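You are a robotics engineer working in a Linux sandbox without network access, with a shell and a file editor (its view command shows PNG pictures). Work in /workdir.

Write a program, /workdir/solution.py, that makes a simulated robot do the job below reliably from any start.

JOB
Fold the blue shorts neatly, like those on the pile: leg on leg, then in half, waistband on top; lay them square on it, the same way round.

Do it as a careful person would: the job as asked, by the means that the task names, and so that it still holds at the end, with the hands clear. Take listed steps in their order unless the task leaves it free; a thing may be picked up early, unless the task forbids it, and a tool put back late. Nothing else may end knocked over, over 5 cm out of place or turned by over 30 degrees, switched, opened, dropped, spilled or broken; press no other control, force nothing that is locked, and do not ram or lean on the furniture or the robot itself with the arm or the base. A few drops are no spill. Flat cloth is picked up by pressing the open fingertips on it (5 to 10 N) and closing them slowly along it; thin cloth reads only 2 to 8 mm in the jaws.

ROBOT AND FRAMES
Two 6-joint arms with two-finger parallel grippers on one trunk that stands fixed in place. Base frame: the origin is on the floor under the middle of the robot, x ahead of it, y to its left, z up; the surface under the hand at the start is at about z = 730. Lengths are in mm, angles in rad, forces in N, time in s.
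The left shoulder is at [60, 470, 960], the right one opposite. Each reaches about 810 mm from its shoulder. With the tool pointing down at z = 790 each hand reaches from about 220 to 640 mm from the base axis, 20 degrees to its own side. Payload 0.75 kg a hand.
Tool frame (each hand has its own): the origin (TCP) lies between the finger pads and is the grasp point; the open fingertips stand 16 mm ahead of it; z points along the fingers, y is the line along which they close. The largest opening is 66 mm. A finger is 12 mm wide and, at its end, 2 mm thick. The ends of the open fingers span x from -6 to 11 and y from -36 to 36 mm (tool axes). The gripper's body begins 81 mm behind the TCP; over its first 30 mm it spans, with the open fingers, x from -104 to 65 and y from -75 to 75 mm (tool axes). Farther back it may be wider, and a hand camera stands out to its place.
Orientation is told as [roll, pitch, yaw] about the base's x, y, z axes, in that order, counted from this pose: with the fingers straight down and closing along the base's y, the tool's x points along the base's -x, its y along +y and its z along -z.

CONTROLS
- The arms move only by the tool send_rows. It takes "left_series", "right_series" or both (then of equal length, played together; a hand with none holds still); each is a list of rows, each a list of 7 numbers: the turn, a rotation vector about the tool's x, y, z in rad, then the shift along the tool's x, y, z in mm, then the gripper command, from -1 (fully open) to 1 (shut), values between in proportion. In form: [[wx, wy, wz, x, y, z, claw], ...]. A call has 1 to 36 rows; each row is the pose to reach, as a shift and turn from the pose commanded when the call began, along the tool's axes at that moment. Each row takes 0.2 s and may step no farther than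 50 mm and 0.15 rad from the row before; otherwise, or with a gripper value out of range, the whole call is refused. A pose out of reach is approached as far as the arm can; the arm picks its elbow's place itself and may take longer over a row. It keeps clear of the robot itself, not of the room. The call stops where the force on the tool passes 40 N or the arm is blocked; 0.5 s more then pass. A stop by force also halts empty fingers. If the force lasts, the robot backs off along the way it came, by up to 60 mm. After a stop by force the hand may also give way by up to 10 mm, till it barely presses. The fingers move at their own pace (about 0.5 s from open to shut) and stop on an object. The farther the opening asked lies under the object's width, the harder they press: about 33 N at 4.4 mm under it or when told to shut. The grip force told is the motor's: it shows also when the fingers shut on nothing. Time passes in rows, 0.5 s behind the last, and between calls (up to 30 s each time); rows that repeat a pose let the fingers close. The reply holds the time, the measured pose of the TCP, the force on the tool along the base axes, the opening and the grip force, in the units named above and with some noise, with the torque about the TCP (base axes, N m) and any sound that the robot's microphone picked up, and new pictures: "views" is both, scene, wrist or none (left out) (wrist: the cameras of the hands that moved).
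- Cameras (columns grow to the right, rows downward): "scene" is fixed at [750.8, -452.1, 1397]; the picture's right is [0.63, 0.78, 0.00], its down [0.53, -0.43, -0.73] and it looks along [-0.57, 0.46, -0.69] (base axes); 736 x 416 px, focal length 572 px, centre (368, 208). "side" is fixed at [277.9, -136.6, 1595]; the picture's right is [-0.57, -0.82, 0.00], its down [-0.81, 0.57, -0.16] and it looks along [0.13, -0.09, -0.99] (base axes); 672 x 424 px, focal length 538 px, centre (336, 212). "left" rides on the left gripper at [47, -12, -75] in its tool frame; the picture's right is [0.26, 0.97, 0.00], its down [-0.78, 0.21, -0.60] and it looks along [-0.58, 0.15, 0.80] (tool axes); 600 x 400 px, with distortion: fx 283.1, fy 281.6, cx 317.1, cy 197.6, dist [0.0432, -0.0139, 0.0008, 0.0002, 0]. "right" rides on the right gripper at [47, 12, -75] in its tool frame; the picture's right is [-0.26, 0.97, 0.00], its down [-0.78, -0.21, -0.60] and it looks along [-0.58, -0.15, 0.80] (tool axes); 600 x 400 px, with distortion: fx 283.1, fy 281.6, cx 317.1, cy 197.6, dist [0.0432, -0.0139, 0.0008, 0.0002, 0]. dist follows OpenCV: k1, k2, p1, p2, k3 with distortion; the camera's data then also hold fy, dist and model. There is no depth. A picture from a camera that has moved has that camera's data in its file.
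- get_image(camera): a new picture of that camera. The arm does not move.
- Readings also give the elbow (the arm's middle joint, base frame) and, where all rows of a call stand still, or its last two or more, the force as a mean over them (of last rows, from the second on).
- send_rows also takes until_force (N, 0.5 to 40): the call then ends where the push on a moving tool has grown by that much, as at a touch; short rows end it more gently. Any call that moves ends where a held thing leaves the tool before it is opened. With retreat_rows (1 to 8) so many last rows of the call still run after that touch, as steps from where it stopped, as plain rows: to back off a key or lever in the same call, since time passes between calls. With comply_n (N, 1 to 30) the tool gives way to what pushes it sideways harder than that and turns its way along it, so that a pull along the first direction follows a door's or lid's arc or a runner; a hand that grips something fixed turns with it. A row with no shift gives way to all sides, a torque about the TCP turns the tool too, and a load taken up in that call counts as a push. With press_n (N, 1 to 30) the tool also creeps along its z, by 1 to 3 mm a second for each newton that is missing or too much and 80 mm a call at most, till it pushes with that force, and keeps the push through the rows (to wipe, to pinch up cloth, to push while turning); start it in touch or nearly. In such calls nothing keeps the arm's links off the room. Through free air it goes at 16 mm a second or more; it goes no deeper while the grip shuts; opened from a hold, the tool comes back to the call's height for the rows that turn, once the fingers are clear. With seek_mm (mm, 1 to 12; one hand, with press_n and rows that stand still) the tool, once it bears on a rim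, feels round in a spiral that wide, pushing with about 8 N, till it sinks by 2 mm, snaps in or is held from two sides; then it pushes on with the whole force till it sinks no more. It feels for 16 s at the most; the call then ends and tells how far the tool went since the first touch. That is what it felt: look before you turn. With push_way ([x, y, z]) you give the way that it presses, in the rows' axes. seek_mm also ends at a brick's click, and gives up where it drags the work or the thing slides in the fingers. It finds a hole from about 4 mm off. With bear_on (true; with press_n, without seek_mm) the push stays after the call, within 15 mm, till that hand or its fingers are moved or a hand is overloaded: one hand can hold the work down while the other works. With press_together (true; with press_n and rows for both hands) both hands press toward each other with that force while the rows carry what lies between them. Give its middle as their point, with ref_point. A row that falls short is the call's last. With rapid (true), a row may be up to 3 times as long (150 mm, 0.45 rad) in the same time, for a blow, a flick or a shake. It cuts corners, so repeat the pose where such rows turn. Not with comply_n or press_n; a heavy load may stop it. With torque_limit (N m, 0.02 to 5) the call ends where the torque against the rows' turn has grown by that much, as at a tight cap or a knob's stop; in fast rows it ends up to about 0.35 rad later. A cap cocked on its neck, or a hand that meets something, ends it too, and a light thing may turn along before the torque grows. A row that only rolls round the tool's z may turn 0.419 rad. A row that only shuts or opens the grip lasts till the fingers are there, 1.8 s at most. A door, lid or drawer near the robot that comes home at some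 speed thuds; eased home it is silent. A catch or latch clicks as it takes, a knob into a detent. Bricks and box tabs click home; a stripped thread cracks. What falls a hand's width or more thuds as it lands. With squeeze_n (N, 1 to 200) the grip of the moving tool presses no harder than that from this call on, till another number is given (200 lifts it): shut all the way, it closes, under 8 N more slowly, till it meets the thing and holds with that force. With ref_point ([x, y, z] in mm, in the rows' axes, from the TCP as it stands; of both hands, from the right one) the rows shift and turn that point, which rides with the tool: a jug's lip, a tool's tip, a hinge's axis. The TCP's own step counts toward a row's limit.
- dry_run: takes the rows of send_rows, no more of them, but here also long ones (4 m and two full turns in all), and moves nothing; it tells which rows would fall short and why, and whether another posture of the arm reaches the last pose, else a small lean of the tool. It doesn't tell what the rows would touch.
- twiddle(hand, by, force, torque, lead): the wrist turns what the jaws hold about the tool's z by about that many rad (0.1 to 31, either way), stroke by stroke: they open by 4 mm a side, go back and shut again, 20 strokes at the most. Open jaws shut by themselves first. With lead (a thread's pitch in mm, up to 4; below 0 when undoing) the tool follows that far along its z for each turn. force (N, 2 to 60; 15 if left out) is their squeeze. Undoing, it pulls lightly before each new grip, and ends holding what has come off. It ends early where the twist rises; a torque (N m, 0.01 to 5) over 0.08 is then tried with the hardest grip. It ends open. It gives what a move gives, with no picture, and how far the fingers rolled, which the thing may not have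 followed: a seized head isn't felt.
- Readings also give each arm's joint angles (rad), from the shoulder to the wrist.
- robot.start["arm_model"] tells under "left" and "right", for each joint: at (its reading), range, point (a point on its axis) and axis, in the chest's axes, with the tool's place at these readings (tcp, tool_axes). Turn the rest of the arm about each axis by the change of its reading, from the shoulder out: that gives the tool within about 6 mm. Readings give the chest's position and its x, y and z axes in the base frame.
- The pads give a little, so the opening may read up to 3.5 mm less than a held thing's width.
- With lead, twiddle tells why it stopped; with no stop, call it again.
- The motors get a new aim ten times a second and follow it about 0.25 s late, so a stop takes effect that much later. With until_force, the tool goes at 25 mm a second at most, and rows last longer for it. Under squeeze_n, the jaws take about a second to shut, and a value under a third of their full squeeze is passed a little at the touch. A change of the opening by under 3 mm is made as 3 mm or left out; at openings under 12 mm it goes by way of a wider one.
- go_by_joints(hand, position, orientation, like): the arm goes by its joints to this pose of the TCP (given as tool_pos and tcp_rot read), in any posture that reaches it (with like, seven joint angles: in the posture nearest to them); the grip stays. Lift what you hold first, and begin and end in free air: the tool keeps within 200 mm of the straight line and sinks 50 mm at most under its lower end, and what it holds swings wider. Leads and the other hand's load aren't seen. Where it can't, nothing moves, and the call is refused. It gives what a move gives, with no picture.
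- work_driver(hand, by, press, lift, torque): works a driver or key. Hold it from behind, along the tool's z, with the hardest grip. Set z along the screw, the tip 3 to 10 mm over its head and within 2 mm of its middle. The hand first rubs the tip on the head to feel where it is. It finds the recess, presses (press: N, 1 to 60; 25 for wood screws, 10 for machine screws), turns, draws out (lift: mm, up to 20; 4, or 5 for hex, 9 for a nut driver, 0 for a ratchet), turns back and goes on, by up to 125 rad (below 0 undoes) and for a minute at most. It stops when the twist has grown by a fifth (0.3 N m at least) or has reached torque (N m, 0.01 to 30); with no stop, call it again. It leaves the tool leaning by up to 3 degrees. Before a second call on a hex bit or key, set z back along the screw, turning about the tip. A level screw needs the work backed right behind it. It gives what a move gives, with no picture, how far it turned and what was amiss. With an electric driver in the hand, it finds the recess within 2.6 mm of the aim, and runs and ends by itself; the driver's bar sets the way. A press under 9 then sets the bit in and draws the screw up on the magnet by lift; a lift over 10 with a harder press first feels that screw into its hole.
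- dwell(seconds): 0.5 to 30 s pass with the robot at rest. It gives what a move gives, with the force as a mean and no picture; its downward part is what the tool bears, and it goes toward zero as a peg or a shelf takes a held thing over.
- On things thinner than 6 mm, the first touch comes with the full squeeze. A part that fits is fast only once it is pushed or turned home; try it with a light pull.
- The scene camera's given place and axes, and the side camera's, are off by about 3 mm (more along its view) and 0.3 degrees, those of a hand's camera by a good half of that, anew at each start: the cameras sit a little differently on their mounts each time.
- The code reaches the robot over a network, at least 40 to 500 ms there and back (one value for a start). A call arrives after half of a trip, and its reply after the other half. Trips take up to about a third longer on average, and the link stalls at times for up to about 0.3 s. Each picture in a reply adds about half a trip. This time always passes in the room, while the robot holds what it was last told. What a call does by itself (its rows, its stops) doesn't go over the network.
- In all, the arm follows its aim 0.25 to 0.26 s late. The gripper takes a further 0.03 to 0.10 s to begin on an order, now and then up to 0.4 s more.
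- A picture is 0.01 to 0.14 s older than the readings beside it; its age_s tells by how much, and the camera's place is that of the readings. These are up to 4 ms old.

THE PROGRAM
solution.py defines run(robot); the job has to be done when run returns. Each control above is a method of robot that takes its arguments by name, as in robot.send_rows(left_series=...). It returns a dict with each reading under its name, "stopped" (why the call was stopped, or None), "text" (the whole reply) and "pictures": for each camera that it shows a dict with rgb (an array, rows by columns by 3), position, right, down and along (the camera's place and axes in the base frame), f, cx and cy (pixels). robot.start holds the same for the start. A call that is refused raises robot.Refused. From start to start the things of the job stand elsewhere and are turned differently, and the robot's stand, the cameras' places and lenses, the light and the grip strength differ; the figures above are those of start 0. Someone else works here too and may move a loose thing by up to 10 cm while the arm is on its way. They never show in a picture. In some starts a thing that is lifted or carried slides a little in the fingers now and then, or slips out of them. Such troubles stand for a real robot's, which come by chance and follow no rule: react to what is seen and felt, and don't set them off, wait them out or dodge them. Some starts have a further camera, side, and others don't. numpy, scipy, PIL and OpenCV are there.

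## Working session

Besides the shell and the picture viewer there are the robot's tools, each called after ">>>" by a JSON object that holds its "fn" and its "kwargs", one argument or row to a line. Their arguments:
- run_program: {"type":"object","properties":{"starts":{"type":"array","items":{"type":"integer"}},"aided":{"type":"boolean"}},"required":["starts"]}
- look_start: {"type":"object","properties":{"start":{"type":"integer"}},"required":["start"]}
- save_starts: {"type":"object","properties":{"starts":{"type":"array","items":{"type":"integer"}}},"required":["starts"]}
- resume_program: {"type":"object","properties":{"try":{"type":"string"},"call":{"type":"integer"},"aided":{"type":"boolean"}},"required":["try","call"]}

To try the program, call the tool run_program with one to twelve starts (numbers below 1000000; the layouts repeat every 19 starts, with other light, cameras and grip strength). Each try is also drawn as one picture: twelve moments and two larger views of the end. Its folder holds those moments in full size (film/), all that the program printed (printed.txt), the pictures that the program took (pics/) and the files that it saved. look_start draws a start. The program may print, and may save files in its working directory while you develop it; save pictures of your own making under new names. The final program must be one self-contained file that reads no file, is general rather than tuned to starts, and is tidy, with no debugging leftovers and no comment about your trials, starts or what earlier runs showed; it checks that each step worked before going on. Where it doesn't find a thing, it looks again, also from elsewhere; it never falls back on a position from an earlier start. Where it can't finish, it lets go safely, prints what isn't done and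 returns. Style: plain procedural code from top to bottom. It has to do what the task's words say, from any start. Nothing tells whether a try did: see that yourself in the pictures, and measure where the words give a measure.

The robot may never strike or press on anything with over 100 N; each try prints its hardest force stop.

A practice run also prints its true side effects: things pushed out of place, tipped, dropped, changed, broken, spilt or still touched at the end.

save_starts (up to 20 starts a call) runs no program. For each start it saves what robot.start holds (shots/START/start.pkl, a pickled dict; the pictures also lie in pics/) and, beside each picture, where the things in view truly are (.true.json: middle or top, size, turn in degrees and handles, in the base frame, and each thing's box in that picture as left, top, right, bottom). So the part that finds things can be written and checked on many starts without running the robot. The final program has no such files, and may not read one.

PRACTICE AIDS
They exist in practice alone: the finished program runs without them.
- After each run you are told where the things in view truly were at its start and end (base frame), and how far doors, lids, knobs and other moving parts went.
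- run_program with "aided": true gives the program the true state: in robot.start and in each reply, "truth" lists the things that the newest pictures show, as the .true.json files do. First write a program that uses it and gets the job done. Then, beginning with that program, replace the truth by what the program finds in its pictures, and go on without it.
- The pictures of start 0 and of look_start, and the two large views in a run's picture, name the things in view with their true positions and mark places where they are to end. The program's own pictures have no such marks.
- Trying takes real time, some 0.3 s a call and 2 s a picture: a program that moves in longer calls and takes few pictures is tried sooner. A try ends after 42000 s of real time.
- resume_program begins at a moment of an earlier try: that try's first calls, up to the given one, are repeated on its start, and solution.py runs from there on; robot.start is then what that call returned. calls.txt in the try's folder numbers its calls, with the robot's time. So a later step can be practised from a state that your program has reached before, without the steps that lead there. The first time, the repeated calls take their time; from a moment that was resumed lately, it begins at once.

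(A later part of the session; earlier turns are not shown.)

```bash
cd /workdir && wc -l solution.py dev/core.py dev/see2.py dev/motion2.py dev/dbg.py dev/g1.py dev/e15.py && cat dev/e15.py && cat dev/dbg.py
```

```text
  924 solution.py
  253 dev/core.py
   27 dev/see2.py
  256 dev/motion2.py
   55 dev/dbg.py
  296 dev/g1.py
   37 dev/e15.py
 1848 total


BASE = dict(stretch=(26, 6, 12), corner=34.0, taut=12, inset=(15, 4), sweep=50, line=211.0, edge=(56.0, 10), side=(0, -6), taken=(15, 4),
            path=((223, 240), (173, 170), (83, 100), (30, 50), (0, 20)), let_go=(50.0, 35, (3, 6, 9, 12, 25, 55, 85)), extra=None)
VARIANTS = {0: dict(extra="slide"),
            4: dict(extra="pat", let_go=(36.0, 0, (3, 6, 10, 25, 55, 85))),
            3: dict(path=((223, 240), (193, 170), (100, 90), (45, 35), (0, 16)), extra="flap"),
            15: dict(edge=(46.0, 9), stretch=(36, 6, 12), extra="slide"),
            8: dict(path=((205, 240), (160, 170), (80, 100), (30, 55), (0, 26)), stretch=(26, 0, 12), extra="pat"),
            14: dict(corner=30.0, edge=(50.0, 10), let_go=(56.0, 50, (0, 0, 2, 4, 6, 25, 55, 85)))}


def run(robot):
    k = which(robot); V.update(BASE); V.update(VARIANTS[k]); P(VARIANTS[k]); robot = Spy(robot); begin(robot)
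    try:
        shorts, pile = survey(robot); keep("surveyed", shorts=shorts, pile=pile)
        middle = shorts[1]
        turned = turn_spread(robot, shorts, pile, middle); keep("turned", turned=turned, pile=pile)
        halved = fold_leg_on_leg(robot, turned); keep("halved", halved=halved, pile=pile)
        halved = turn_back(robot, halved, pile, middle); keep("back", halved=halved, pile=pile)
        home, pile = fetch_pile(robot, pile, halved); keep("fetched", halved=halved, pile=pile, home=home)
        lay_on_pile(robot, halved, pile); keep("laid", pile=pile, home=home)
        P("OVER", overhangs(look(robot, *over_packet(pile)), pile)); report("pile", pile); keep("measured", pile=pile, home=home)
        if V["extra"]:
            if V["extra"] == "slide":
                slide(robot, FOLDED, glide(pile, pile + [12, 12, 0], MIDDLE, 4), {LEFT: (110, -45), RIGHT: (110, -235)}, PILE_TOP + 18, 4)
            else:
                spots = {LEFT: (25, -45), RIGHT: (25, -240)} if V["extra"] == "pat" else {LEFT: (215, -30), RIGHT: (150, -215)}
                hover(robot, {hand: (world(pile, spots[hand]), pile[2] + np.pi / 2 * (V["extra"] != "pat") * (1 if hand == RIGHT else -1), 50.0, np.zeros(2)) for hand in HANDS}, PILE_TOP + 28)
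                touch(robot, HANDS, PILE_TOP + 14)
                if V["extra"] == "flap":
                    move(robot, {hand: [(state["plan"][hand][0] + at_height(15 * unit(pile[2]), 0),)] for hand in HANDS}, 8, hold=1, press_n=4)
                resync(HANDS); release(robot, HANDS, 50.0)
            P("OVER", overhangs(look(robot, *over_packet(pile)), pile)); report("pile", pile); keep("extra", pile=pile, home=home)
        return_pile(robot, pile, home)
    except (Failed, SystemError) as why:
        P("FAILED", why); release(robot, HANDS, 50.0); look(robot, both((340, 300, 1040), -0.5, 0.0))


import time, pickle, sys, base64, zlib
DBG = {"n": 0, "t0": time.time(), "V": {}}
V = DBG["V"]
np.set_printoptions(suppress=True, precision=1, linewidth=200)
def P(*a):
    with open("log.txt", "a") as f: print(*a, file=f)
class Spy:
    def __init__(s, robot): s.r, s.start, s.Refused = robot, robot.start, robot.Refused
    def __getattr__(s, name):
        def call(**k):
            r = getattr(s.r, name)(**k); DBG["n"] += 1
            if r.get("pictures"):
                d = {a: b for a, b in r.items() if a != "pictures"}; d["pictures"] = {c: {a: b for a, b in p.items() if a != "rgb"} for c, p in r["pictures"].items()}
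                with open("replies.pkl", "ab") as f: pickle.dump((DBG["n"], DBG.get("stage"), d), f)
            return r
        return call
def note(hands):
    r = state["reply"]; names = []; f = sys._getframe(2)
    while f and f.f_code.co_name != "run": names.append(f.f_code.co_name); f = f.f_back
    s = f"[{DBG['n']}] {'<'.join(n for n in names if n not in ('move', 'carry'))[:30]} t={r['t']:.1f} real={time.time()-DBG['t0']:.0f}" + (f" STOP={r['stopped']}" if r["stopped"] else "")
    for h in hands:
        p, R = where(h); c = state["plan"][h]
        s += f" | {h[0]} {p.round().astype(int)} d={(p-c[0]).round().astype(int)} tilt={np.degrees(np.arccos(-R[2,2])):.0f} roll={np.degrees(R[2,1]):.1f} Fz={r[h+'_force'][2]} w={r[h+'_grip_width']}/{r[h+'_gripper_force']:.0f}"
    for t in (r.get("truth") or []):
        if t.get("name") == "blue shorts":
            k = f"{np.array(t['own_corners']).astype(int).tolist()} neck {np.array(t['neck']).astype(int)} top {t['top_z']}"
        elif "folded" in t.get("name", ""): k = f"{t['centre']} {t['yaw'] + 90}"
        else: continue
        if k != DBG.get(t["name"]): s += "\n      T " + t["name"][:11] + " " + k
        DBG[t["name"]] = k
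    ex = " | ".join(l for l in r["text"].split("\n") if not l.startswith(("left_", "right_", "chest", "t:")) and "joints allow" not in l)
    if ex: s += "\n      TEXT " + ex[:400]
    P(s)
def snap(robot):
    if "side" in state["cameras"]: robot.get_image(camera="side")
def truth():
    t = [t for t in state['reply'].get('truth') or [] if t['name'] == 'blue shorts']
    return np.array(t[0]['own_corners'])[:, :2] if t else np.full((4, 2), np.nan)
CORNERS = np.array([(0, 317), (0, -317), (480, -197), (480, 197)], float)
def true_pose(use=(1, 2), tag=""):
    c = truth(); use = list(use); a, b = CORNERS[use] - CORNERS[use].mean(0), c[use] - c[use].mean(0)
    angle = np.arctan2((a[:, 0] * b[:, 1] - a[:, 1] * b[:, 0]).sum(), (a * b).sum())
    pose = np.r_[c[use].mean(0) - CORNERS[use].mean(0) @ axes(angle), angle]
    P("POSE", tag, pose * [1, 1, 57.3], "rest", (local(pose, c) - CORNERS).round().tolist())
    return pose
def report(tag, pose):
    P("SEEN", tag, None if pose is None else (pose * [1, 1, 57.3], "corners", local(pose, truth()).round().tolist()))
def keep(name, **k):
    P("KEEP", name, "after call", DBG["n"]); DBG["stage"] = name
    pickle.dump(({a: b for a, b in state.items() if a != "reply"}, k, DBG["n"], state["reply"]["t"], {a: b for a, b in state["reply"].items() if a != "pictures"}), open(name + ".pkl", "wb"))
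    if time.time() - DBG["t0"] > V.get("limit", 11000): raise SystemError("time guard")
KEY = {KEYS}
def which(robot): return KEY.get(tuple(round(v) for v in robot.start["left_tool_pos"]), -1)
```

```bash
cd /workdir && cat dev/g1.py
```

```text
# ---------------------------------------------------------------- sliding and pinching

def placed(spot, place, angle):
    """The pose that puts a spot of an outline at this place."""
    return np.r_[np.array(place, float) - np.array(spot, float) @ axes(angle), angle]


def swing(start, end, count):
    """Poses on the way from one pose to another, turning about the one point that stays in place."""
    angle = end[2] - start[2]
    pivot = np.linalg.solve(np.eye(2) - axes(angle).T, end[:2] - start[:2] @ axes(angle))
    return [np.r_[pivot + (start[:2] - pivot) @ axes(angle * share), start[2] + angle * share] for share in np.linspace(0, 1, count)]


def glide(start, end, middle, count):
    """Poses on the way from one pose to another, with the middle going straight."""
    return [placed(middle, (1 - share) * world(start, middle) + share * world(end, middle), (1 - share) * start[2] + share * end[2]) for share in np.linspace(0, 1, count)]


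def apart(pose, other, outline):
    """How far the outline's corners lie apart at most between two poses."""
    return np.linalg.norm(world(pose, outline) - world(other, outline), axis=1).max()


def clear_of(pile, outline, pose, gap):
    """The pose, moved to the left as far as is needed to leave a gap to the pile."""
    return pose + [0, max(world(pile, FOLDED)[:, 1].max() + gap - world(pose, outline)[:, 1].min(), 0), 0]


def slide(robot, outline, poses, spots, z, stretch):
    """Presses both hands on the shorts and slides them through the poses, drawing the cloth between the hands taut."""
    yaws, spots = {}, dict(spots)
    for hand in HANDS:
        farthest = max(poses, key=lambda pose: np.linalg.norm(world(pose, spots[hand]) - SHOULDER[hand][:2]))
        yaws[hand] = bearing(hand, world(farthest, spots[hand])) - farthest[2]
        spots[hand] = spots[hand] - max(np.linalg.norm(world(farthest, spots[hand]) - SHOULDER[hand][:2]) - 698, 0) * unit(yaws[hand])
    along = (spots[LEFT] - spots[RIGHT]) / np.linalg.norm(spots[LEFT] - spots[RIGHT])
    ways = {hand: [] for hand in HANDS}
    for index, pose in enumerate(poses[1:], 1):
        for hand, sign in ((LEFT, 0.5), (RIGHT, -0.5)):
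            place = world(pose, spots[hand] + sign * stretch * min(index / 3, 1) * along)
            tool = leaning(hand, at_height(place, z), pose[2] + yaws[hand], True)
            ways[hand].append((pressing(place, tool, z), tool))
    try:
        views = hover(robot, {hand: (world(poses[0], spots[hand]), poses[0][2] + yaws[hand], 50.0, np.zeros(2)) for hand in HANDS}, z)
        P("hover mismatch", round(mismatch(views, "blue", outline, poses[0], z), 3))
        if mismatch(views, "blue", outline, poses[0], z) < 0.15:
            settle(robot, HANDS, 4)
            touch(robot, HANDS, z)
            move(robot, ways, 30, press_n=5)
            resync(HANDS)
    except Failed as why:
        P("SLIDE CUT", why)
    release(robot, HANDS, 50.0)


def pinch(robot, outline, pose, edges, z, opening, beside, force, pace, follow):
    """Pinches edges given as (spot, side, yaw, dip): one finger lands beside the edge and one on the cloth. Tells how the spots lay."""
    out = {hand: side * unit(pose[2] + np.pi / 2) for hand, (spot, side, yaw, dip) in edges.items()}
    grips = {hand: (world(pose, spot) - (opening / 2 - beside) * out[hand], pose[2] + yaw, opening, dip * out[hand]) for hand, (spot, side, yaw, dip) in edges.items()}
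    offsets = {view["camera"]: offset_seen([view], outline, pose, edges[view["camera"]][0], z) for view in hover(robot, grips, z)}
    P("offsets", offsets)
    for hand in edges:
        if offsets.get(hand) is None:
            raise Failed("the edge to be pinched isn't under the " + hand + " hand")
        retarget(hand, at_height(offsets[hand] @ out[hand] * out[hand] if follow else offsets[hand], 0))
    settle(robot, edges, 2.5)
    touch(robot, list(edges), z)
    shut(robot, {hand: -follow * opening * out[hand] for hand in edges}, force, pace)


def holds(hand, width):
    return state["reply"][hand + "_grip_width"] >= width


# ---------------------------------------------------------------- the steps of the job

OVER_SPREAD = both((440, 280, 1020), -1.0, 0.1)
OVER_HALVED = {LEFT: ((380, 370, 1020), -0.6, 0.1), RIGHT: ((380, -80, 1020), 0.9, 0.2)}


def turn_spread(robot, shorts, pile, middle):
    """Slides the spread shorts through a quarter turn, which brings both corners of one side within reach."""
    for stroke in range(6):
        if shorts[2] < 0.45:
            goal, spots, stretch = placed((240, 0), (615, min(105, middle + 165)), 0.77), {LEFT: (410, 105), RIGHT: (140, -185)}, V["stretch"][0]
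        else:
            goal, spots, stretch = placed((240, 0), (580, -40), 1.62), {LEFT: (140, 255), RIGHT: (112, -120)}, V["stretch"][1]
        goal = clear_of(pile, SPREAD, goal, 25)
        if shorts[2] > 1.4 and apart(shorts, goal, SPREAD) < 60 and world(shorts, (28, 315))[0] > 242:
            return shorts
        poses = swing(shorts, goal, 9)
        slide(robot, SPREAD, poses[:2] + [clear_of(pile, SPREAD, pose, 12) for pose in poses[2:]], spots, TABLE + 2, stretch)
        shorts = locate(robot, OVER_SPREAD, "blue", SPREAD, TABLE + 3, (shorts[2] + 3 * goal[2]) / 4)
        P("goal", goal * [1, 1, 57.3]); report("turned", shorts)
    raise Failed("the shorts couldn't be turned")


CORNER = {LEFT: np.array([458.0, 198.0]), RIGHT: np.array([28.0, 315.0])}
CORNER_YAW = {LEFT: -np.pi, RIGHT: 0.0}


def grip_corners(robot, shorts):
    """Pinches the near waist corner with the left hand and the near hem corner with the right. Tells how much cloth each has bitten."""
    bite, missing = {}, HANDS
    for opening in (V["corner"], 40.0, 40.0, 46.0):
        try:
            pinch(robot, SPREAD, shorts, {hand: (CORNER[hand], 1, CORNER_YAW[hand], 1.5) for hand in missing}, TABLE + 2, opening, 9, 7, 99, 0)
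            bite.update({hand: opening - 9 for hand in missing})
            missing = [hand for hand in missing if not holds(hand, 1)]
        except Failed as why:
            P("PINCH CUT", why)
            release(robot, HANDS, 40.0)
            shorts, missing = locate(robot, OVER_SPREAD, "blue", SPREAD, TABLE + 3, shorts[2]), HANDS
            continue
        if not missing:
            return shorts, bite
        release(robot, missing, 40.0, {hand: 12 * unit(shorts[2] + np.pi / 2) for hand in missing})
    raise Failed("the corners couldn't be pinched")


def fold_leg_on_leg(robot, shorts):
    """Draws the shorts nearer by the corners of the near half, and lays that half over on the far one."""
    shorts, bite = grip_corners(robot, shorts)
    keep("gripped", shorts=shorts, bite=bite)
    free = {hand: CORNER[hand][1] - bite[hand] for hand in HANDS}
    span = np.hypot(CORNER[LEFT][0] - CORNER[RIGHT][0], free[LEFT] - free[RIGHT]) + V["taut"]

    def lead(pose, *stations, **options):
        """Each station gives n and the height of the hem corner, then of the waist corner."""
        ways = {hand: [] for hand in HANDS}
        for hem, waist in np.reshape(stations, (-1, 2, 2)):
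            half = np.sqrt(span ** 2 - ((hem - waist) ** 2).sum()) / 2
            for hand, u, (n, up) in ((RIGHT, 243 - half, hem), (LEFT, 243 + half, waist)):
                ways[hand].append((at_height(world(pose, (u, n)), TABLE + up), pose[2] + CORNER_YAW[hand]))
        carry(robot, ways, **options)
        if not all(holds(hand, 0.7) for hand in HANDS):
            raise Failed("a corner slipped out")

    def arc(*stations):
        """The stations of an arc round the centre seam, made to fit the cloth that hangs free."""
        parts = np.reshape(stations, (-1, 2, 2))
        return parts * (1 + np.array([[free[RIGHT] - 294], [free[LEFT] - 177]]) / np.linalg.norm(parts, axis=2, keepdims=True))

    def lower_half(guess):
        seen = refine(edge_points(last_views(), "blue", TABLE + 3), HALVED, guess, lambda u, n: n < -150, (45, 12))
        report("lower half", seen)
        return guess if seen is None else seen

    pose = placed((240, 0), (375, world(shorts, (240, 0))[1]), (shorts[2] + np.pi / 2) / 2)
    lead(pose, *arc((125, 135, 40, 80), (195, 255, 102, 160), (110, 280, 58, 180)), hold=2, views="both"); snap(robot)
    pose = lower_half(pose)
    lead(pose, *arc((10, 282, 5, 175), (-40, 260, -26, 156), (-120, 203, -70, 120), (-200, 128, -118, 78)), hold=2, views="both"); snap(robot)
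    pose = lower_half(pose)
    corners = {}
    for hand, corner in ((RIGHT, (0, -318)), (LEFT, (481, -198))):
        offset = offset_seen([view for view in last_views() if view["camera"] == hand], HALVED, pose, corner, TABLE + 3)
        corners[hand] = corner + (0 if offset is None else offset @ axes(pose[2]).T)
    P("corners", corners, "true", local(pose, truth()[1:3]))
    pose = placed((240.5, 0), world(pose, ((corners[LEFT][0] + corners[RIGHT][0]) / 2, 0)), pose[2])
    hem, waist = (corners[hand][1] + inset + bite[hand] / 2 for hand, inset in ((RIGHT, V["inset"][0]), (LEFT, V["inset"][1])))
    trim(HANDS)
    lead(pose, (hem + 26, 62, waist + 18, 42), (hem + 8, 30, waist + 6, 25), hold=1)
    trim(HANDS)
    lead(pose, (hem, 15, waist, 15), hold=1)
    release(robot, HANDS, 30.0, {hand: -V["sweep"] * unit(pose[2] + np.pi / 2) for hand in HANDS}, (0, 0, 0, 0, 2, 20, 50, 85))
    halved = locate(robot, both((400, 280, 1020), -1.0, 0.1), "blue", HALVED, TABLE + 4, pose[2])
    report("halved", halved)
    return halved


def turn_back(robot, halved, pile, middle):
    """Slides the halved shorts back to lie the pile's way round, and to the left."""
    goal = np.array([228.0, min(295, middle + 405), 0.0])
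    for stroke in range(4):
        poses = glide(halved, goal, (225, -135), 10)
        slide(robot, HALVED, poses[:1] + [clear_of(pile, HALVED, pose, 12) for pose in poses[1:]], {LEFT: (390, -75), RIGHT: (95, -165)}, TABLE + 5, V["stretch"][2])
        halved = locate(robot, OVER_HALVED, "blue", HALVED, TABLE + 4, halved[2] / 4)
        report("turned back", halved)
        if apart(halved, goal, HALVED) < 45:
            return halved
    raise Failed("the halved shorts couldn't be turned back")


def over_pile(pile):
    x, y = world(pile, MIDDLE)
    return {RIGHT: ((max(x - 130, 290), y - 40, 1080), 0.0, 0.0)}


def fetch_pile(robot, pile, halved):
    """Slides the pile up beside the halved shorts, where both hands reach over it. Tells where it stood and where it stands."""
    home = pile = locate(robot, over_pile(pile), "red", FOLDED, PILE_EDGE, pile[2])
    goal = np.array([242.0, world(halved, (10, -350))[1], halved[2] + 0.16])
    for stroke in range(4):
        spot = MIDDLE + [np.clip((goal[2] - pile[2]) * 170, -50, 60), 80]
        poses = glide(pile, goal + [0, 8, 0], MIDDLE, 5)[1:]
        poses[0][0] = min(poses[0][0], pile[0]) if stroke == 0 else poses[0][0]
        try:
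            views = hover(robot, {RIGHT: (world(pile, spot), pile[2] + np.pi / 2, 66.0, np.zeros(2))}, PILE_TOP)
            P("hover mismatch", round(mismatch(views, "red", FOLDED, pile, PILE_TOP - 5), 3))
            settle(robot, [RIGHT], 4)
            touch(robot, [RIGHT], PILE_TOP)
            move(robot, {RIGHT: [(at_height(world(pose, spot), PILE_TOP + 6), pointing(pose[2] + np.pi / 2)) for pose in poses]}, 25, hold=1, press_n=5)
            resync([RIGHT])
        except Failed as why:
            P("FETCH CUT", why)
        release(robot, [RIGHT], 66.0)
        guess = placed(spot, where(RIGHT)[0][:2], goal[2])
        pile = locate(robot, over_pile(guess), "red", FOLDED, PILE_EDGE, (pile[2] + goal[2]) / 2)
        P("fetched", pile * [1, 1, 57.3], "goal", goal * [1, 1, 57.3], apart(pile, goal, FOLDED[:3]))
        if apart(pile, goal, FOLDED[:2]) < 22 and local(halved, world(pile, (200, -5)))[1] < -305:
            return home, pile
    raise Failed("the pile couldn't be brought near")


def lift_fold_line(robot, halved):
    """Pinches both ends of the line of the second fold, and lifts them. Tells where the hands hold the shorts."""
    edges = {LEFT: (np.array([V["line"], 0.0]), 1, 0.0, 4), RIGHT: (np.array([V["line"], -285.0]), -1, 0.0, 4)}
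    for opening, beside in (V["edge"], (60.0, 11), (64.0, 12), (64.0, 12)):
        try:
            pinch(robot, HALVED, halved, edges, TABLE + 5, opening, beside, 9, 8, 0.45)
            tips = {hand: local(halved, where(hand)[0][:2]) for hand in HANDS}
            P("tips", tips)
            if all(holds(hand, 2) for hand in HANDS):
                carry(robot, {hand: [(at_height(world(halved, tips[hand]), TABLE + up), halved[2]) for up in (50, 140)] for hand in HANDS}, hold=1, views="wrist"); snap(robot)
                bare = [max(sample(view, view["wood"], world(halved, spot + grid(np.arange(-20.0, 41, 5), -side * np.arange(8.0, 24, 4))), TABLE + 3).mean() for view in last_views())
                        for spot, side, _, _ in edges.values()]
                P("bare", bare)
                if min(bare) > 0.15 and all(holds(hand, 2) for hand in HANDS):
                    return halved, tips
                carry(robot, {hand: [(at_height(world(halved, tips[hand]), TABLE + 14), halved[2])] for hand in HANDS})
        except Failed as why:
            P("PINCH CUT", why)
        release(robot, HANDS, 50.0, {hand: 45 * side * unit(halved[2] + np.pi / 2) for hand, (_, side, _, _) in edges.items()}, (4, 6, 8, 8, 10, 25, 55, 85))
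        halved = locate(robot, OVER_HALVED, "blue", HALVED, TABLE + 4, halved[2])
    raise Failed("the halved shorts couldn't be lifted")


def lay_on_pile(robot, halved, pile):
    """Carries the shorts over the pile, hanging from their fold line, and lays them down on it from the far side."""
    halved, tips = lift_fold_line(robot, halved)
    keep("held", halved=halved, pile=pile, tips=tips)
    flap = {hand: 480 - tips[hand][0] for hand in HANDS}
    side = {LEFT: tips[LEFT][1] + V["side"][0], RIGHT: tips[RIGHT][1] + V["side"][1]}
    last = {hand: 276 - flap[hand] + taken for hand, taken in zip(HANDS, V["taken"])}
    top = max(flap.values()) + 8

    def lead(*stations, **options):
        """Each station gives how far the hands are from their last place on the pile, and their height over it."""
        carry(robot, {hand: [(at_height(world(pile, (last[hand] + ahead, side[hand])), PILE_TOP + up), pile[2]) for ahead, up in stations] for hand in HANDS}, hold=1, **options); snap(robot)
        if not all(holds(hand, 1.5) for hand in HANDS):
            raise Failed("the shorts slipped out")

    carry(robot, {hand: [(at_height(world(halved, tips[hand]), PILE_TOP + top), halved[2]), (at_height(world(pile, (last[hand] + V["path"][0][0], side[hand])), PILE_TOP + top), pile[2])] for hand in HANDS}, hold=2); snap(robot)
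    lead(*V["path"][:2])
    trim(HANDS)
    lead(*V["path"][2:-1])
    trim(HANDS)
    lead(V["path"][-1])
    release(robot, HANDS, V["let_go"][0], {hand: sign * V["let_go"][1] * unit(pile[2] + np.pi / 2) for hand, sign in ((LEFT, 1), (RIGHT, -1))}, V["let_go"][2])


def over_packet(pile):
    (x, y), side = world(pile, MIDDLE), world(pile, (139, 0))[1]
    return [{RIGHT: ((max(x - 110, 285), y - 50, 1080), 0.0, -0.25), LEFT: ((x, side + 110, 1050), -1.4, 0.1)}, {RIGHT: ((x + 10, y - 50, 1080), 0.0, 0.0)}]


def overhangs(views, pile):
    """How far the blue edges stand out over the pile's, at two places on each side."""
    u, n = local(pile, edge_points(views, "blue", PILE_TOP + 12)).T
    found = {}
    for name, out, across, windows in (("near", 2 - u, n, (-50, -240)), ("far", u - 279, n, (-45, -160)), ("left", n + 6, u, (60, 230)), ("right", -301 - n, u, (50, 130))):
        for middle in windows:
            chosen = out[(np.abs(across - middle) < 25) & (np.abs(out) < 60)]
            found[name, middle] = round(np.median(chosen)) if len(chosen) > 4 else None
    return found


def return_pile(robot, pile, home):
    """Pushes the pile, with the folded shorts on it, back to where it stood."""
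    du, dn = local(pile, world(home, MIDDLE)) - MIDDLE
    spot = np.array([np.clip(MIDDLE[0] + 158 * du / dn, 70, 210), 4.0])

    def pusher(pose, gap, z):
        tip = at_height(world(pose, spot + [0, gap]), z)
        return tip, first_in_reach(RIGHT, tip, [pointing(pose[2] + np.pi / 2, tilt, pose[2] - np.pi / 2) for tilt in np.arange(0.48, -0.3, -0.02)], 12), 66.0

    move(robot, {LEFT: [(np.array([340.0, 330, 1040]), pointing(-0.5))], RIGHT: [pusher(pile, 28, 900), pusher(pile, 28, TABLE + 9)]}, hold=1)
    settle(robot, [RIGHT], 3)
    move(robot, {RIGHT: [pusher(pose, 0, TABLE + 7) for pose in glide(pile, home, MIDDLE, 6)]}, 25, hold=1)
    move(robot, {RIGHT: [pusher(home, 30, TABLE + 20), pusher(home, 50, 900)]})
    views = look(robot, over_pile(home))
    report("home", home)
    report("end", find(views, "blue", FOLDED, PILE_TOP + 12, home[2]))
```

```bash
cd /workdir && cat dev/motion2.py dev/see2.py
```

```text
# ---------------------------------------------------------------- moving

def pointing(yaw, tilt=0.0, toward=0.0):
    """Tool axes with the fingers closing across the direction yaw, and tilted from straight down towards a direction."""
    return turn(tilt * at_height(unit(toward - np.pi / 2), 0)) @ turn([0, 0, yaw]) @ FINGERS_DOWN


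def bearing(hand, point):
    return np.arctan2(point[1] - SHOULDER[hand][1], point[0] - SHOULDER[hand][0])


def spare_reach(hand, tip, tool):
    """By how much the wrist stays inside the space that shoulder and elbow can bring it to."""
    wrist = tip - 216 * tool[:, 2] - SHOULDER[hand]
    out, up = np.hypot(wrist[0], wrist[1]), wrist[2]
    if np.arctan2(up, out) > 0.152:
        return 604 - np.hypot(out, up)
    return 300 - np.hypot(max(out - 302.4, 0), up - 46.3)


def first_in_reach(hand, tip, tools, margin):
    return tools[np.argmax([min(spare_reach(hand, tip, tool), margin) for tool in tools])]


def leaning(hand, tip, yaw, level=False):
    """The most upright tool that reaches the point and clears the robot; with level, both fingertips stay at one height."""
    toward, tilts = bearing(hand, tip), np.arange(0, 0.86 if level else 1.45, 0.01)
    if tip[0] < 255 and tip[2] < 880 and not (level and abs(np.sin(yaw)) > 0.8) and spare_reach(hand, tip, FINGERS_DOWN) > 40:
        toward, tilts = np.pi, [min((255 - tip[0]) / 105, 0.6)]
    towards = [toward]
    if level:
        square = yaw if np.cos(toward - yaw) > 0 else yaw + np.pi
        towards = square + np.array([0, 0.15, 0.3, 0.5]) * np.arcsin(np.sin(toward - square))
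    for way in towards:
        tool = first_in_reach(hand, tip, [pointing(yaw, tilt, way) for tilt in tilts], 26 if level else 16)
        if spare_reach(hand, tip, tool) >= 22:
            break
    return tool


def within_reach(hand, tip, tool):
    """The tool, leant away from the shoulder as far as the reach needs."""
    return first_in_reach(hand, tip, [turn(tilt * at_height(unit(bearing(hand, tip) - np.pi / 2), 0)) @ tool for tilt in np.arange(0, 0.6, 0.01)], 16)


def take_bearings(hand):
    """Starts the hand's plan afresh from where it stands."""
    (tip, tool), (true_tip, true_tool) = reading(hand, state["reply"]), where(hand)
    state["aim"][hand] = (tip, tool)
    state["plan"][hand] = (true_tip, true_tool, state["plan"][hand][2])
    state["trim"][hand] = (tip - true_tip, tool @ true_tool.T)


def play(robot, paths, views=None, **options):
    """Runs rows of (fingertip place, tool axes, opening) for each hand."""
    count = max(len(path) for path in paths.values())
    paths = {hand: path + path[-1:] * (count - len(path)) for hand, path in paths.items()}
    for first in range(0, count, 36):
        series = {}
        for hand, path in paths.items():
            (tip0, tool0), (shift, rotation) = state["aim"][hand], state["trim"][hand]
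            series[hand + "_series"] = []
            for row in path[first:first + 36]:
                tip, tool = row[0] + shift, rotation @ row[1]
                step = tool0.T @ (tip - TIP * tool[:, 2] - tip0 + TIP * tool0[:, 2])
                series[hand + "_series"].append(np.r_[turn_vector(tool0.T @ tool), step, np.clip(1 - row[2] / 33, -1, 1)].tolist())
                state["aim"][hand], state["plan"][hand] = (tip, tool), row
        if views and first + 36 >= count:
            series["views"] = views
        reply = state["reply"] = robot.send_rows(**series, **options)
        note(list(paths))
        if reply["stopped"] or "out of reach" in reply["text"]:
            for hand in paths:
                take_bearings(hand)
            raise Failed("a move ended early: " + (reply["stopped"] or "out of reach"))


def move(robot, ways, step=45.0, hold=0, **options):
    """Leads the hands together through their waypoints; what a waypoint leaves out stays as it is."""
    paths = {}
    for hand in ways:
        (tip, tool), (shift, rotation) = state["aim"][hand], state["trim"][hand]
        paths[hand] = [(tip - shift, rotation.T @ tool, state["plan"][hand][2])]
    last = {hand: state["plan"][hand] for hand in ways}
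    for index in range(max(len(way) for way in ways.values())):
        legs = {}
        for hand, way in ways.items():
            start, given = paths[hand][-1], way[min(index, len(way) - 1)]
            goal = last[hand] = (*given, *last[hand][len(given):])
            legs[hand] = (start, goal[0] - start[0], turn_vector(goal[1] @ start[1].T), goal[2] - start[2])
        count = int(np.ceil(max(max(np.linalg.norm(shift) / step, np.linalg.norm(spin) / 0.14, 1) for _, shift, spin, _ in legs.values())))
        for hand, (start, shift, spin, widen) in legs.items():
            paths[hand] += [(start[0] + share * shift, turn(share * spin) @ start[1], start[2] + share * widen) for share in np.arange(1, count + 1) / count]
    play(robot, {hand: path[1:] + path[-1:] * hold for hand, path in paths.items()}, **options)


def carry(robot, ways, **options):
    """Moves through waypoints of (fingertip place, yaw), leaning the tools no more than their reach needs."""
    move(robot, {hand: [(tip, leaning(hand, tip, yaw)) for tip, yaw in way] for hand, way in ways.items()}, 35, **options)


def miss(hand):
    """The shift and the turn from where the hand truly stands to where it was sent."""
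    (tip, tool), (goal_tip, goal_tool, _) = where(hand), state["plan"][hand]
    return goal_tip - tip, turn_vector(goal_tool @ tool.T)


def trim(hands):
    """Adds what the soft joints leave the hands short by to their next commands."""
    for hand in hands:
        (shift, rotation), (short, twist) = state["trim"][hand], miss(hand)
        state["trim"][hand] = (shift + np.clip(short * [0.9, 0.9, 0.7], -20, 20), turn(np.clip(twist, -0.07, 0.07)) @ rotation)


def retarget(hand, shift):
    """Shifts the place where the hand is meant to stand; settle then takes it there."""
    state["plan"][hand] = (state["plan"][hand][0] + shift, *state["plan"][hand][1:])
    state["trim"][hand] = (state["trim"][hand][0] - shift, state["trim"][hand][1])


def settle(robot, hands, tolerance):
    """Comes down afresh on the same place, with trimmed commands, until the hands truly stand there."""
    for attempt in range(3):
        hands = [hand for hand in hands if np.linalg.norm(miss(hand)[0] * [1, 1, 0.35]) > tolerance or np.linalg.norm(miss(hand)[1]) > 0.007 * tolerance]
        if not hands:
            return
        trim(hands)
        move(robot, {hand: [(state["plan"][hand][0] - back * state["plan"][hand][1][:, 2],) for back in (40, 40, 20, 0)] for hand in hands}, hold=1)


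def hover(robot, grips, z):
    """Brings the open hands over their grips of (place, yaw, opening, dip), and looks. The finger that dip points to stands that much lower."""
    ways = {}
    for hand, (place, yaw, opening, dip) in grips.items():
        tool = turn(np.cross([0, 0, 1], at_height(dip, 0)) / opening) @ leaning(hand, at_height(place, z), yaw, True)
        ways[hand] = [(at_height(place, z + 23) - 45 * tool[:, 2], tool, opening), (at_height(place, z + 23),)]
    move(robot, ways, hold=2, views="wrist")
    return last_views()


def pressing(place, tool, z):
    """Where to send fingertips that are to press on the level z: the farther the arm reaches, the more it gives."""
    return at_height(place, z + 6 - 22 * np.hypot(tool[0, 2], tool[1, 2]))


def touch(robot, hands, z):
    """Sets the open fingertips on what lies under them, pressing on until each hand feels it."""
    rises = (6, 0, 0, 0, 0, 0)
    for attempt in range(5):
        plans = {hand: state["plan"][hand] for hand in hands}
        try:
            play(robot, {hand: [(pressing(tip, tool, z + up), tool, opening) for up in rises] for hand, (tip, tool, opening) in plans.items()}, press_n=4)
        except Failed:
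            continue
        hands, rises = [hand for hand in hands if state["reply"][hand + "_force"][2] < 5], (0, 0, 0)
        if not hands:
            return


def resync(hands):
    """Takes note of how far the hands sank while they pressed."""
    for hand in hands:
        tip, tool, opening = state["plan"][hand]
        sunk = at_height((0, 0), pressing(tip, tool, where(hand)[0][2] - 11)[2] - tip[2])
        state["aim"][hand] = (state["aim"][hand][0] + sunk, state["aim"][hand][1])
        state["plan"][hand] = (tip + sunk, tool, opening)


def shut(robot, shifts, force, pace):
    """Shuts the pressed fingertips along the cloth, by pace millimetres a row, while each hand moves by its shift."""
    paths = {}
    for hand, shift in shifts.items():
        tip, tool, opening = state["plan"][hand]
        gaps = [*np.arange(opening - pace, 12, -pace), 0.0]
        paths[hand] = [(tip + at_height(shift * min((opening - gap + pace / 2) / opening, 1) + 0.15 * (-1) ** row, 0), tool, gap) for row, gap in enumerate(gaps)]
    play(robot, paths, press_n=force)
    resync(shifts)


def release(robot, hands, opening, sweeps=None, rises=(3, 8, 25, 55, 85)):
    """Opens the fingers and lifts them off; with sweeps they first brush aside, which lays a pinched edge out again."""
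    paths = {hand: [] for hand in hands}
    for hand in hands:
        start, tool, gap = state["plan"][hand]
        for row, up in enumerate(rises, 1):
            tip = start + at_height(sweeps[hand] * min(row / (len(rises) - 3), 1) if sweeps else (0, 0), up)
            paths[hand].append((tip, within_reach(hand, tip, tool), max(gap + (opening - gap) * min(row / 3, 1), 14)))
    play(robot, paths)


# ---------------------------------------------------------------- looking

def last_views():
    return [make_view(camera, state["reply"]) for camera in state["reply"].get("pictures", {})]


def shoot(robot, *posts):
    """Takes the open hands to posts of (fingertip place, yaw, tilt) for a picture each, then adds those of the fixed cameras."""
    shots = []
    for post in posts:
        move(robot, {hand: [(np.array(tip, float), pointing(yaw, tilt, bearing(hand, tip)), 66.0)] for hand, (tip, yaw, tilt) in post.items()}, hold=2, views="wrist")
        shots += [(hand, state["reply"]) for hand in state["reply"].get("pictures", {})]
    return shots + [(camera, robot.get_image(camera=camera)) for camera in state["cameras"] if camera not in HANDS]


def look(robot, *posts):
    return [make_view(*shot) for shot in shoot(robot, *posts)]


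def both(tip, yaw, tilt):
    """A post for the left hand, and its mirror image for the right."""
    return {LEFT: (tip, yaw, tilt), RIGHT: ((tip[0], -tip[1], tip[2]), -yaw, tilt)}


ROUND = (both((340, 190, 980), -0.3, 0.0), both((560, 230, 980), -2.0, 0.3), both((430, 250, 1100), -1.2, 0.0), both((290, 430, 1100), -0.6, -0.2))
HIGH_ROUND = (both((330, 250, 1130), -0.2, 0.0), both((450, 330, 1100), -1.5, 0.1), both((290, 560, 1100), 0.0, -0.1))


def locate(robot, post, colour, outline, z, angle):
    """Finds an outline from a post, or else from all round, and makes sure that the cloth has that shape."""
    for posts in ((post,), HIGH_ROUND):
        views = look(robot, *posts)
        pose = find(views, colour, outline, z, angle)
        P("locate", None if pose is None else (pose * [1, 1, 57.3], round(mismatch(views, colour, outline, pose, z), 3)))
        if pose is not None and mismatch(views, colour, outline, pose, z) < 0.12:
            return pose
    raise Failed("the " + colour + " shorts don't lie as they should")


def begin(robot):
    start = robot.start
    state.update(reply=start, model=start["arm_model"], cameras=list(start["pictures"]), aim={}, trim={}, plan={hand: (None, None, 66.0) for hand in HANDS})
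    state["error"] = {camera: np.zeros(len(ARM_DOUBT if camera in HANDS else MOUNT_DOUBT)) for camera in state["cameras"]}
    for hand in HANDS:
        take_bearings(hand)


def survey(robot):
    """Looks the table over from several sides, calibrates the arms and cameras, and finds the spread shorts and the pile."""
    for posts in (ROUND, HIGH_ROUND + ROUND):
        shots = shoot(robot, *posts)
        state["cast"] = {camera: colour_cast([reply["pictures"][camera] for name, reply in shots if name == camera]) for camera in state["cameras"]}
        views = [make_view(*shot) for shot in shots]
        shorts = search(views, "blue", SPREAD, TABLE + 3, np.arange(-0.6, 0.61, 0.04))
        if shorts is None:
            continue
        state["error"], shorts, misfit = calibrate(views, shorts)
        for hand in HANDS:
            take_bearings(hand)
        pile = find(views, "red", FOLDED, PILE_EDGE, 0.0)
        P("survey", shorts * [1, 1, 57.3], misfit, "pile", None if pile is None else (world(pile, MIDDLE), pile[2] * 57.3))
        if misfit < 2 and pile is not None:
            return shorts, pile
    raise Failed("the spread shorts and the pile weren't found")


def find(views, colour, outline, z, angle):
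    """The pose of an outline that is turned by about this angle; None where the views don't show it."""
    rough = search(views, colour, outline, z, angle + np.arange(-0.6, 0.61, 0.04))
    return None if rough is None else refine(edge_points(views, colour, z), outline, rough)


def offset_seen(views, outline, pose, spot, z):
    """How far the blue edges round one spot of the outline lie from where the pose has them; None where they aren't seen."""
    points = edge_points(views, "blue", z)
    shift = np.zeros(2)
    for gate in (45, 15, 6):
        inside = local(pose, points - shift)
        chosen = points[(np.abs(outside(outline, inside)) < gate) & (np.linalg.norm(inside - spot, axis=1) < 55 + gate)]
        if len(chosen) < 15:
            return None
        shift = least_squares(lambda s: np.r_[outside(outline, local(pose, chosen - s)), 0.2 * s], shift, loss="soft_l1", f_scale=gate / 5).x
    return shift


def mismatch(views, colour, outline, pose, z):
    """The share of the outline's seen surroundings that has the wrong colour for this pose."""
    points = grid(np.arange(-80.0, 570, 10), np.arange(-400.0, 410, 10))
    distance = outside(outline, points.reshape(-1, 2)).reshape(points.shape[:2])
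    seen = evidence(views, colour, world(pose, points), z) * np.sign(distance) * (np.abs(distance) > 20) * (np.abs(distance) < 80)
    return (seen > 0.5).sum() / ((np.abs(seen) > 0.5).sum() + 50)
```

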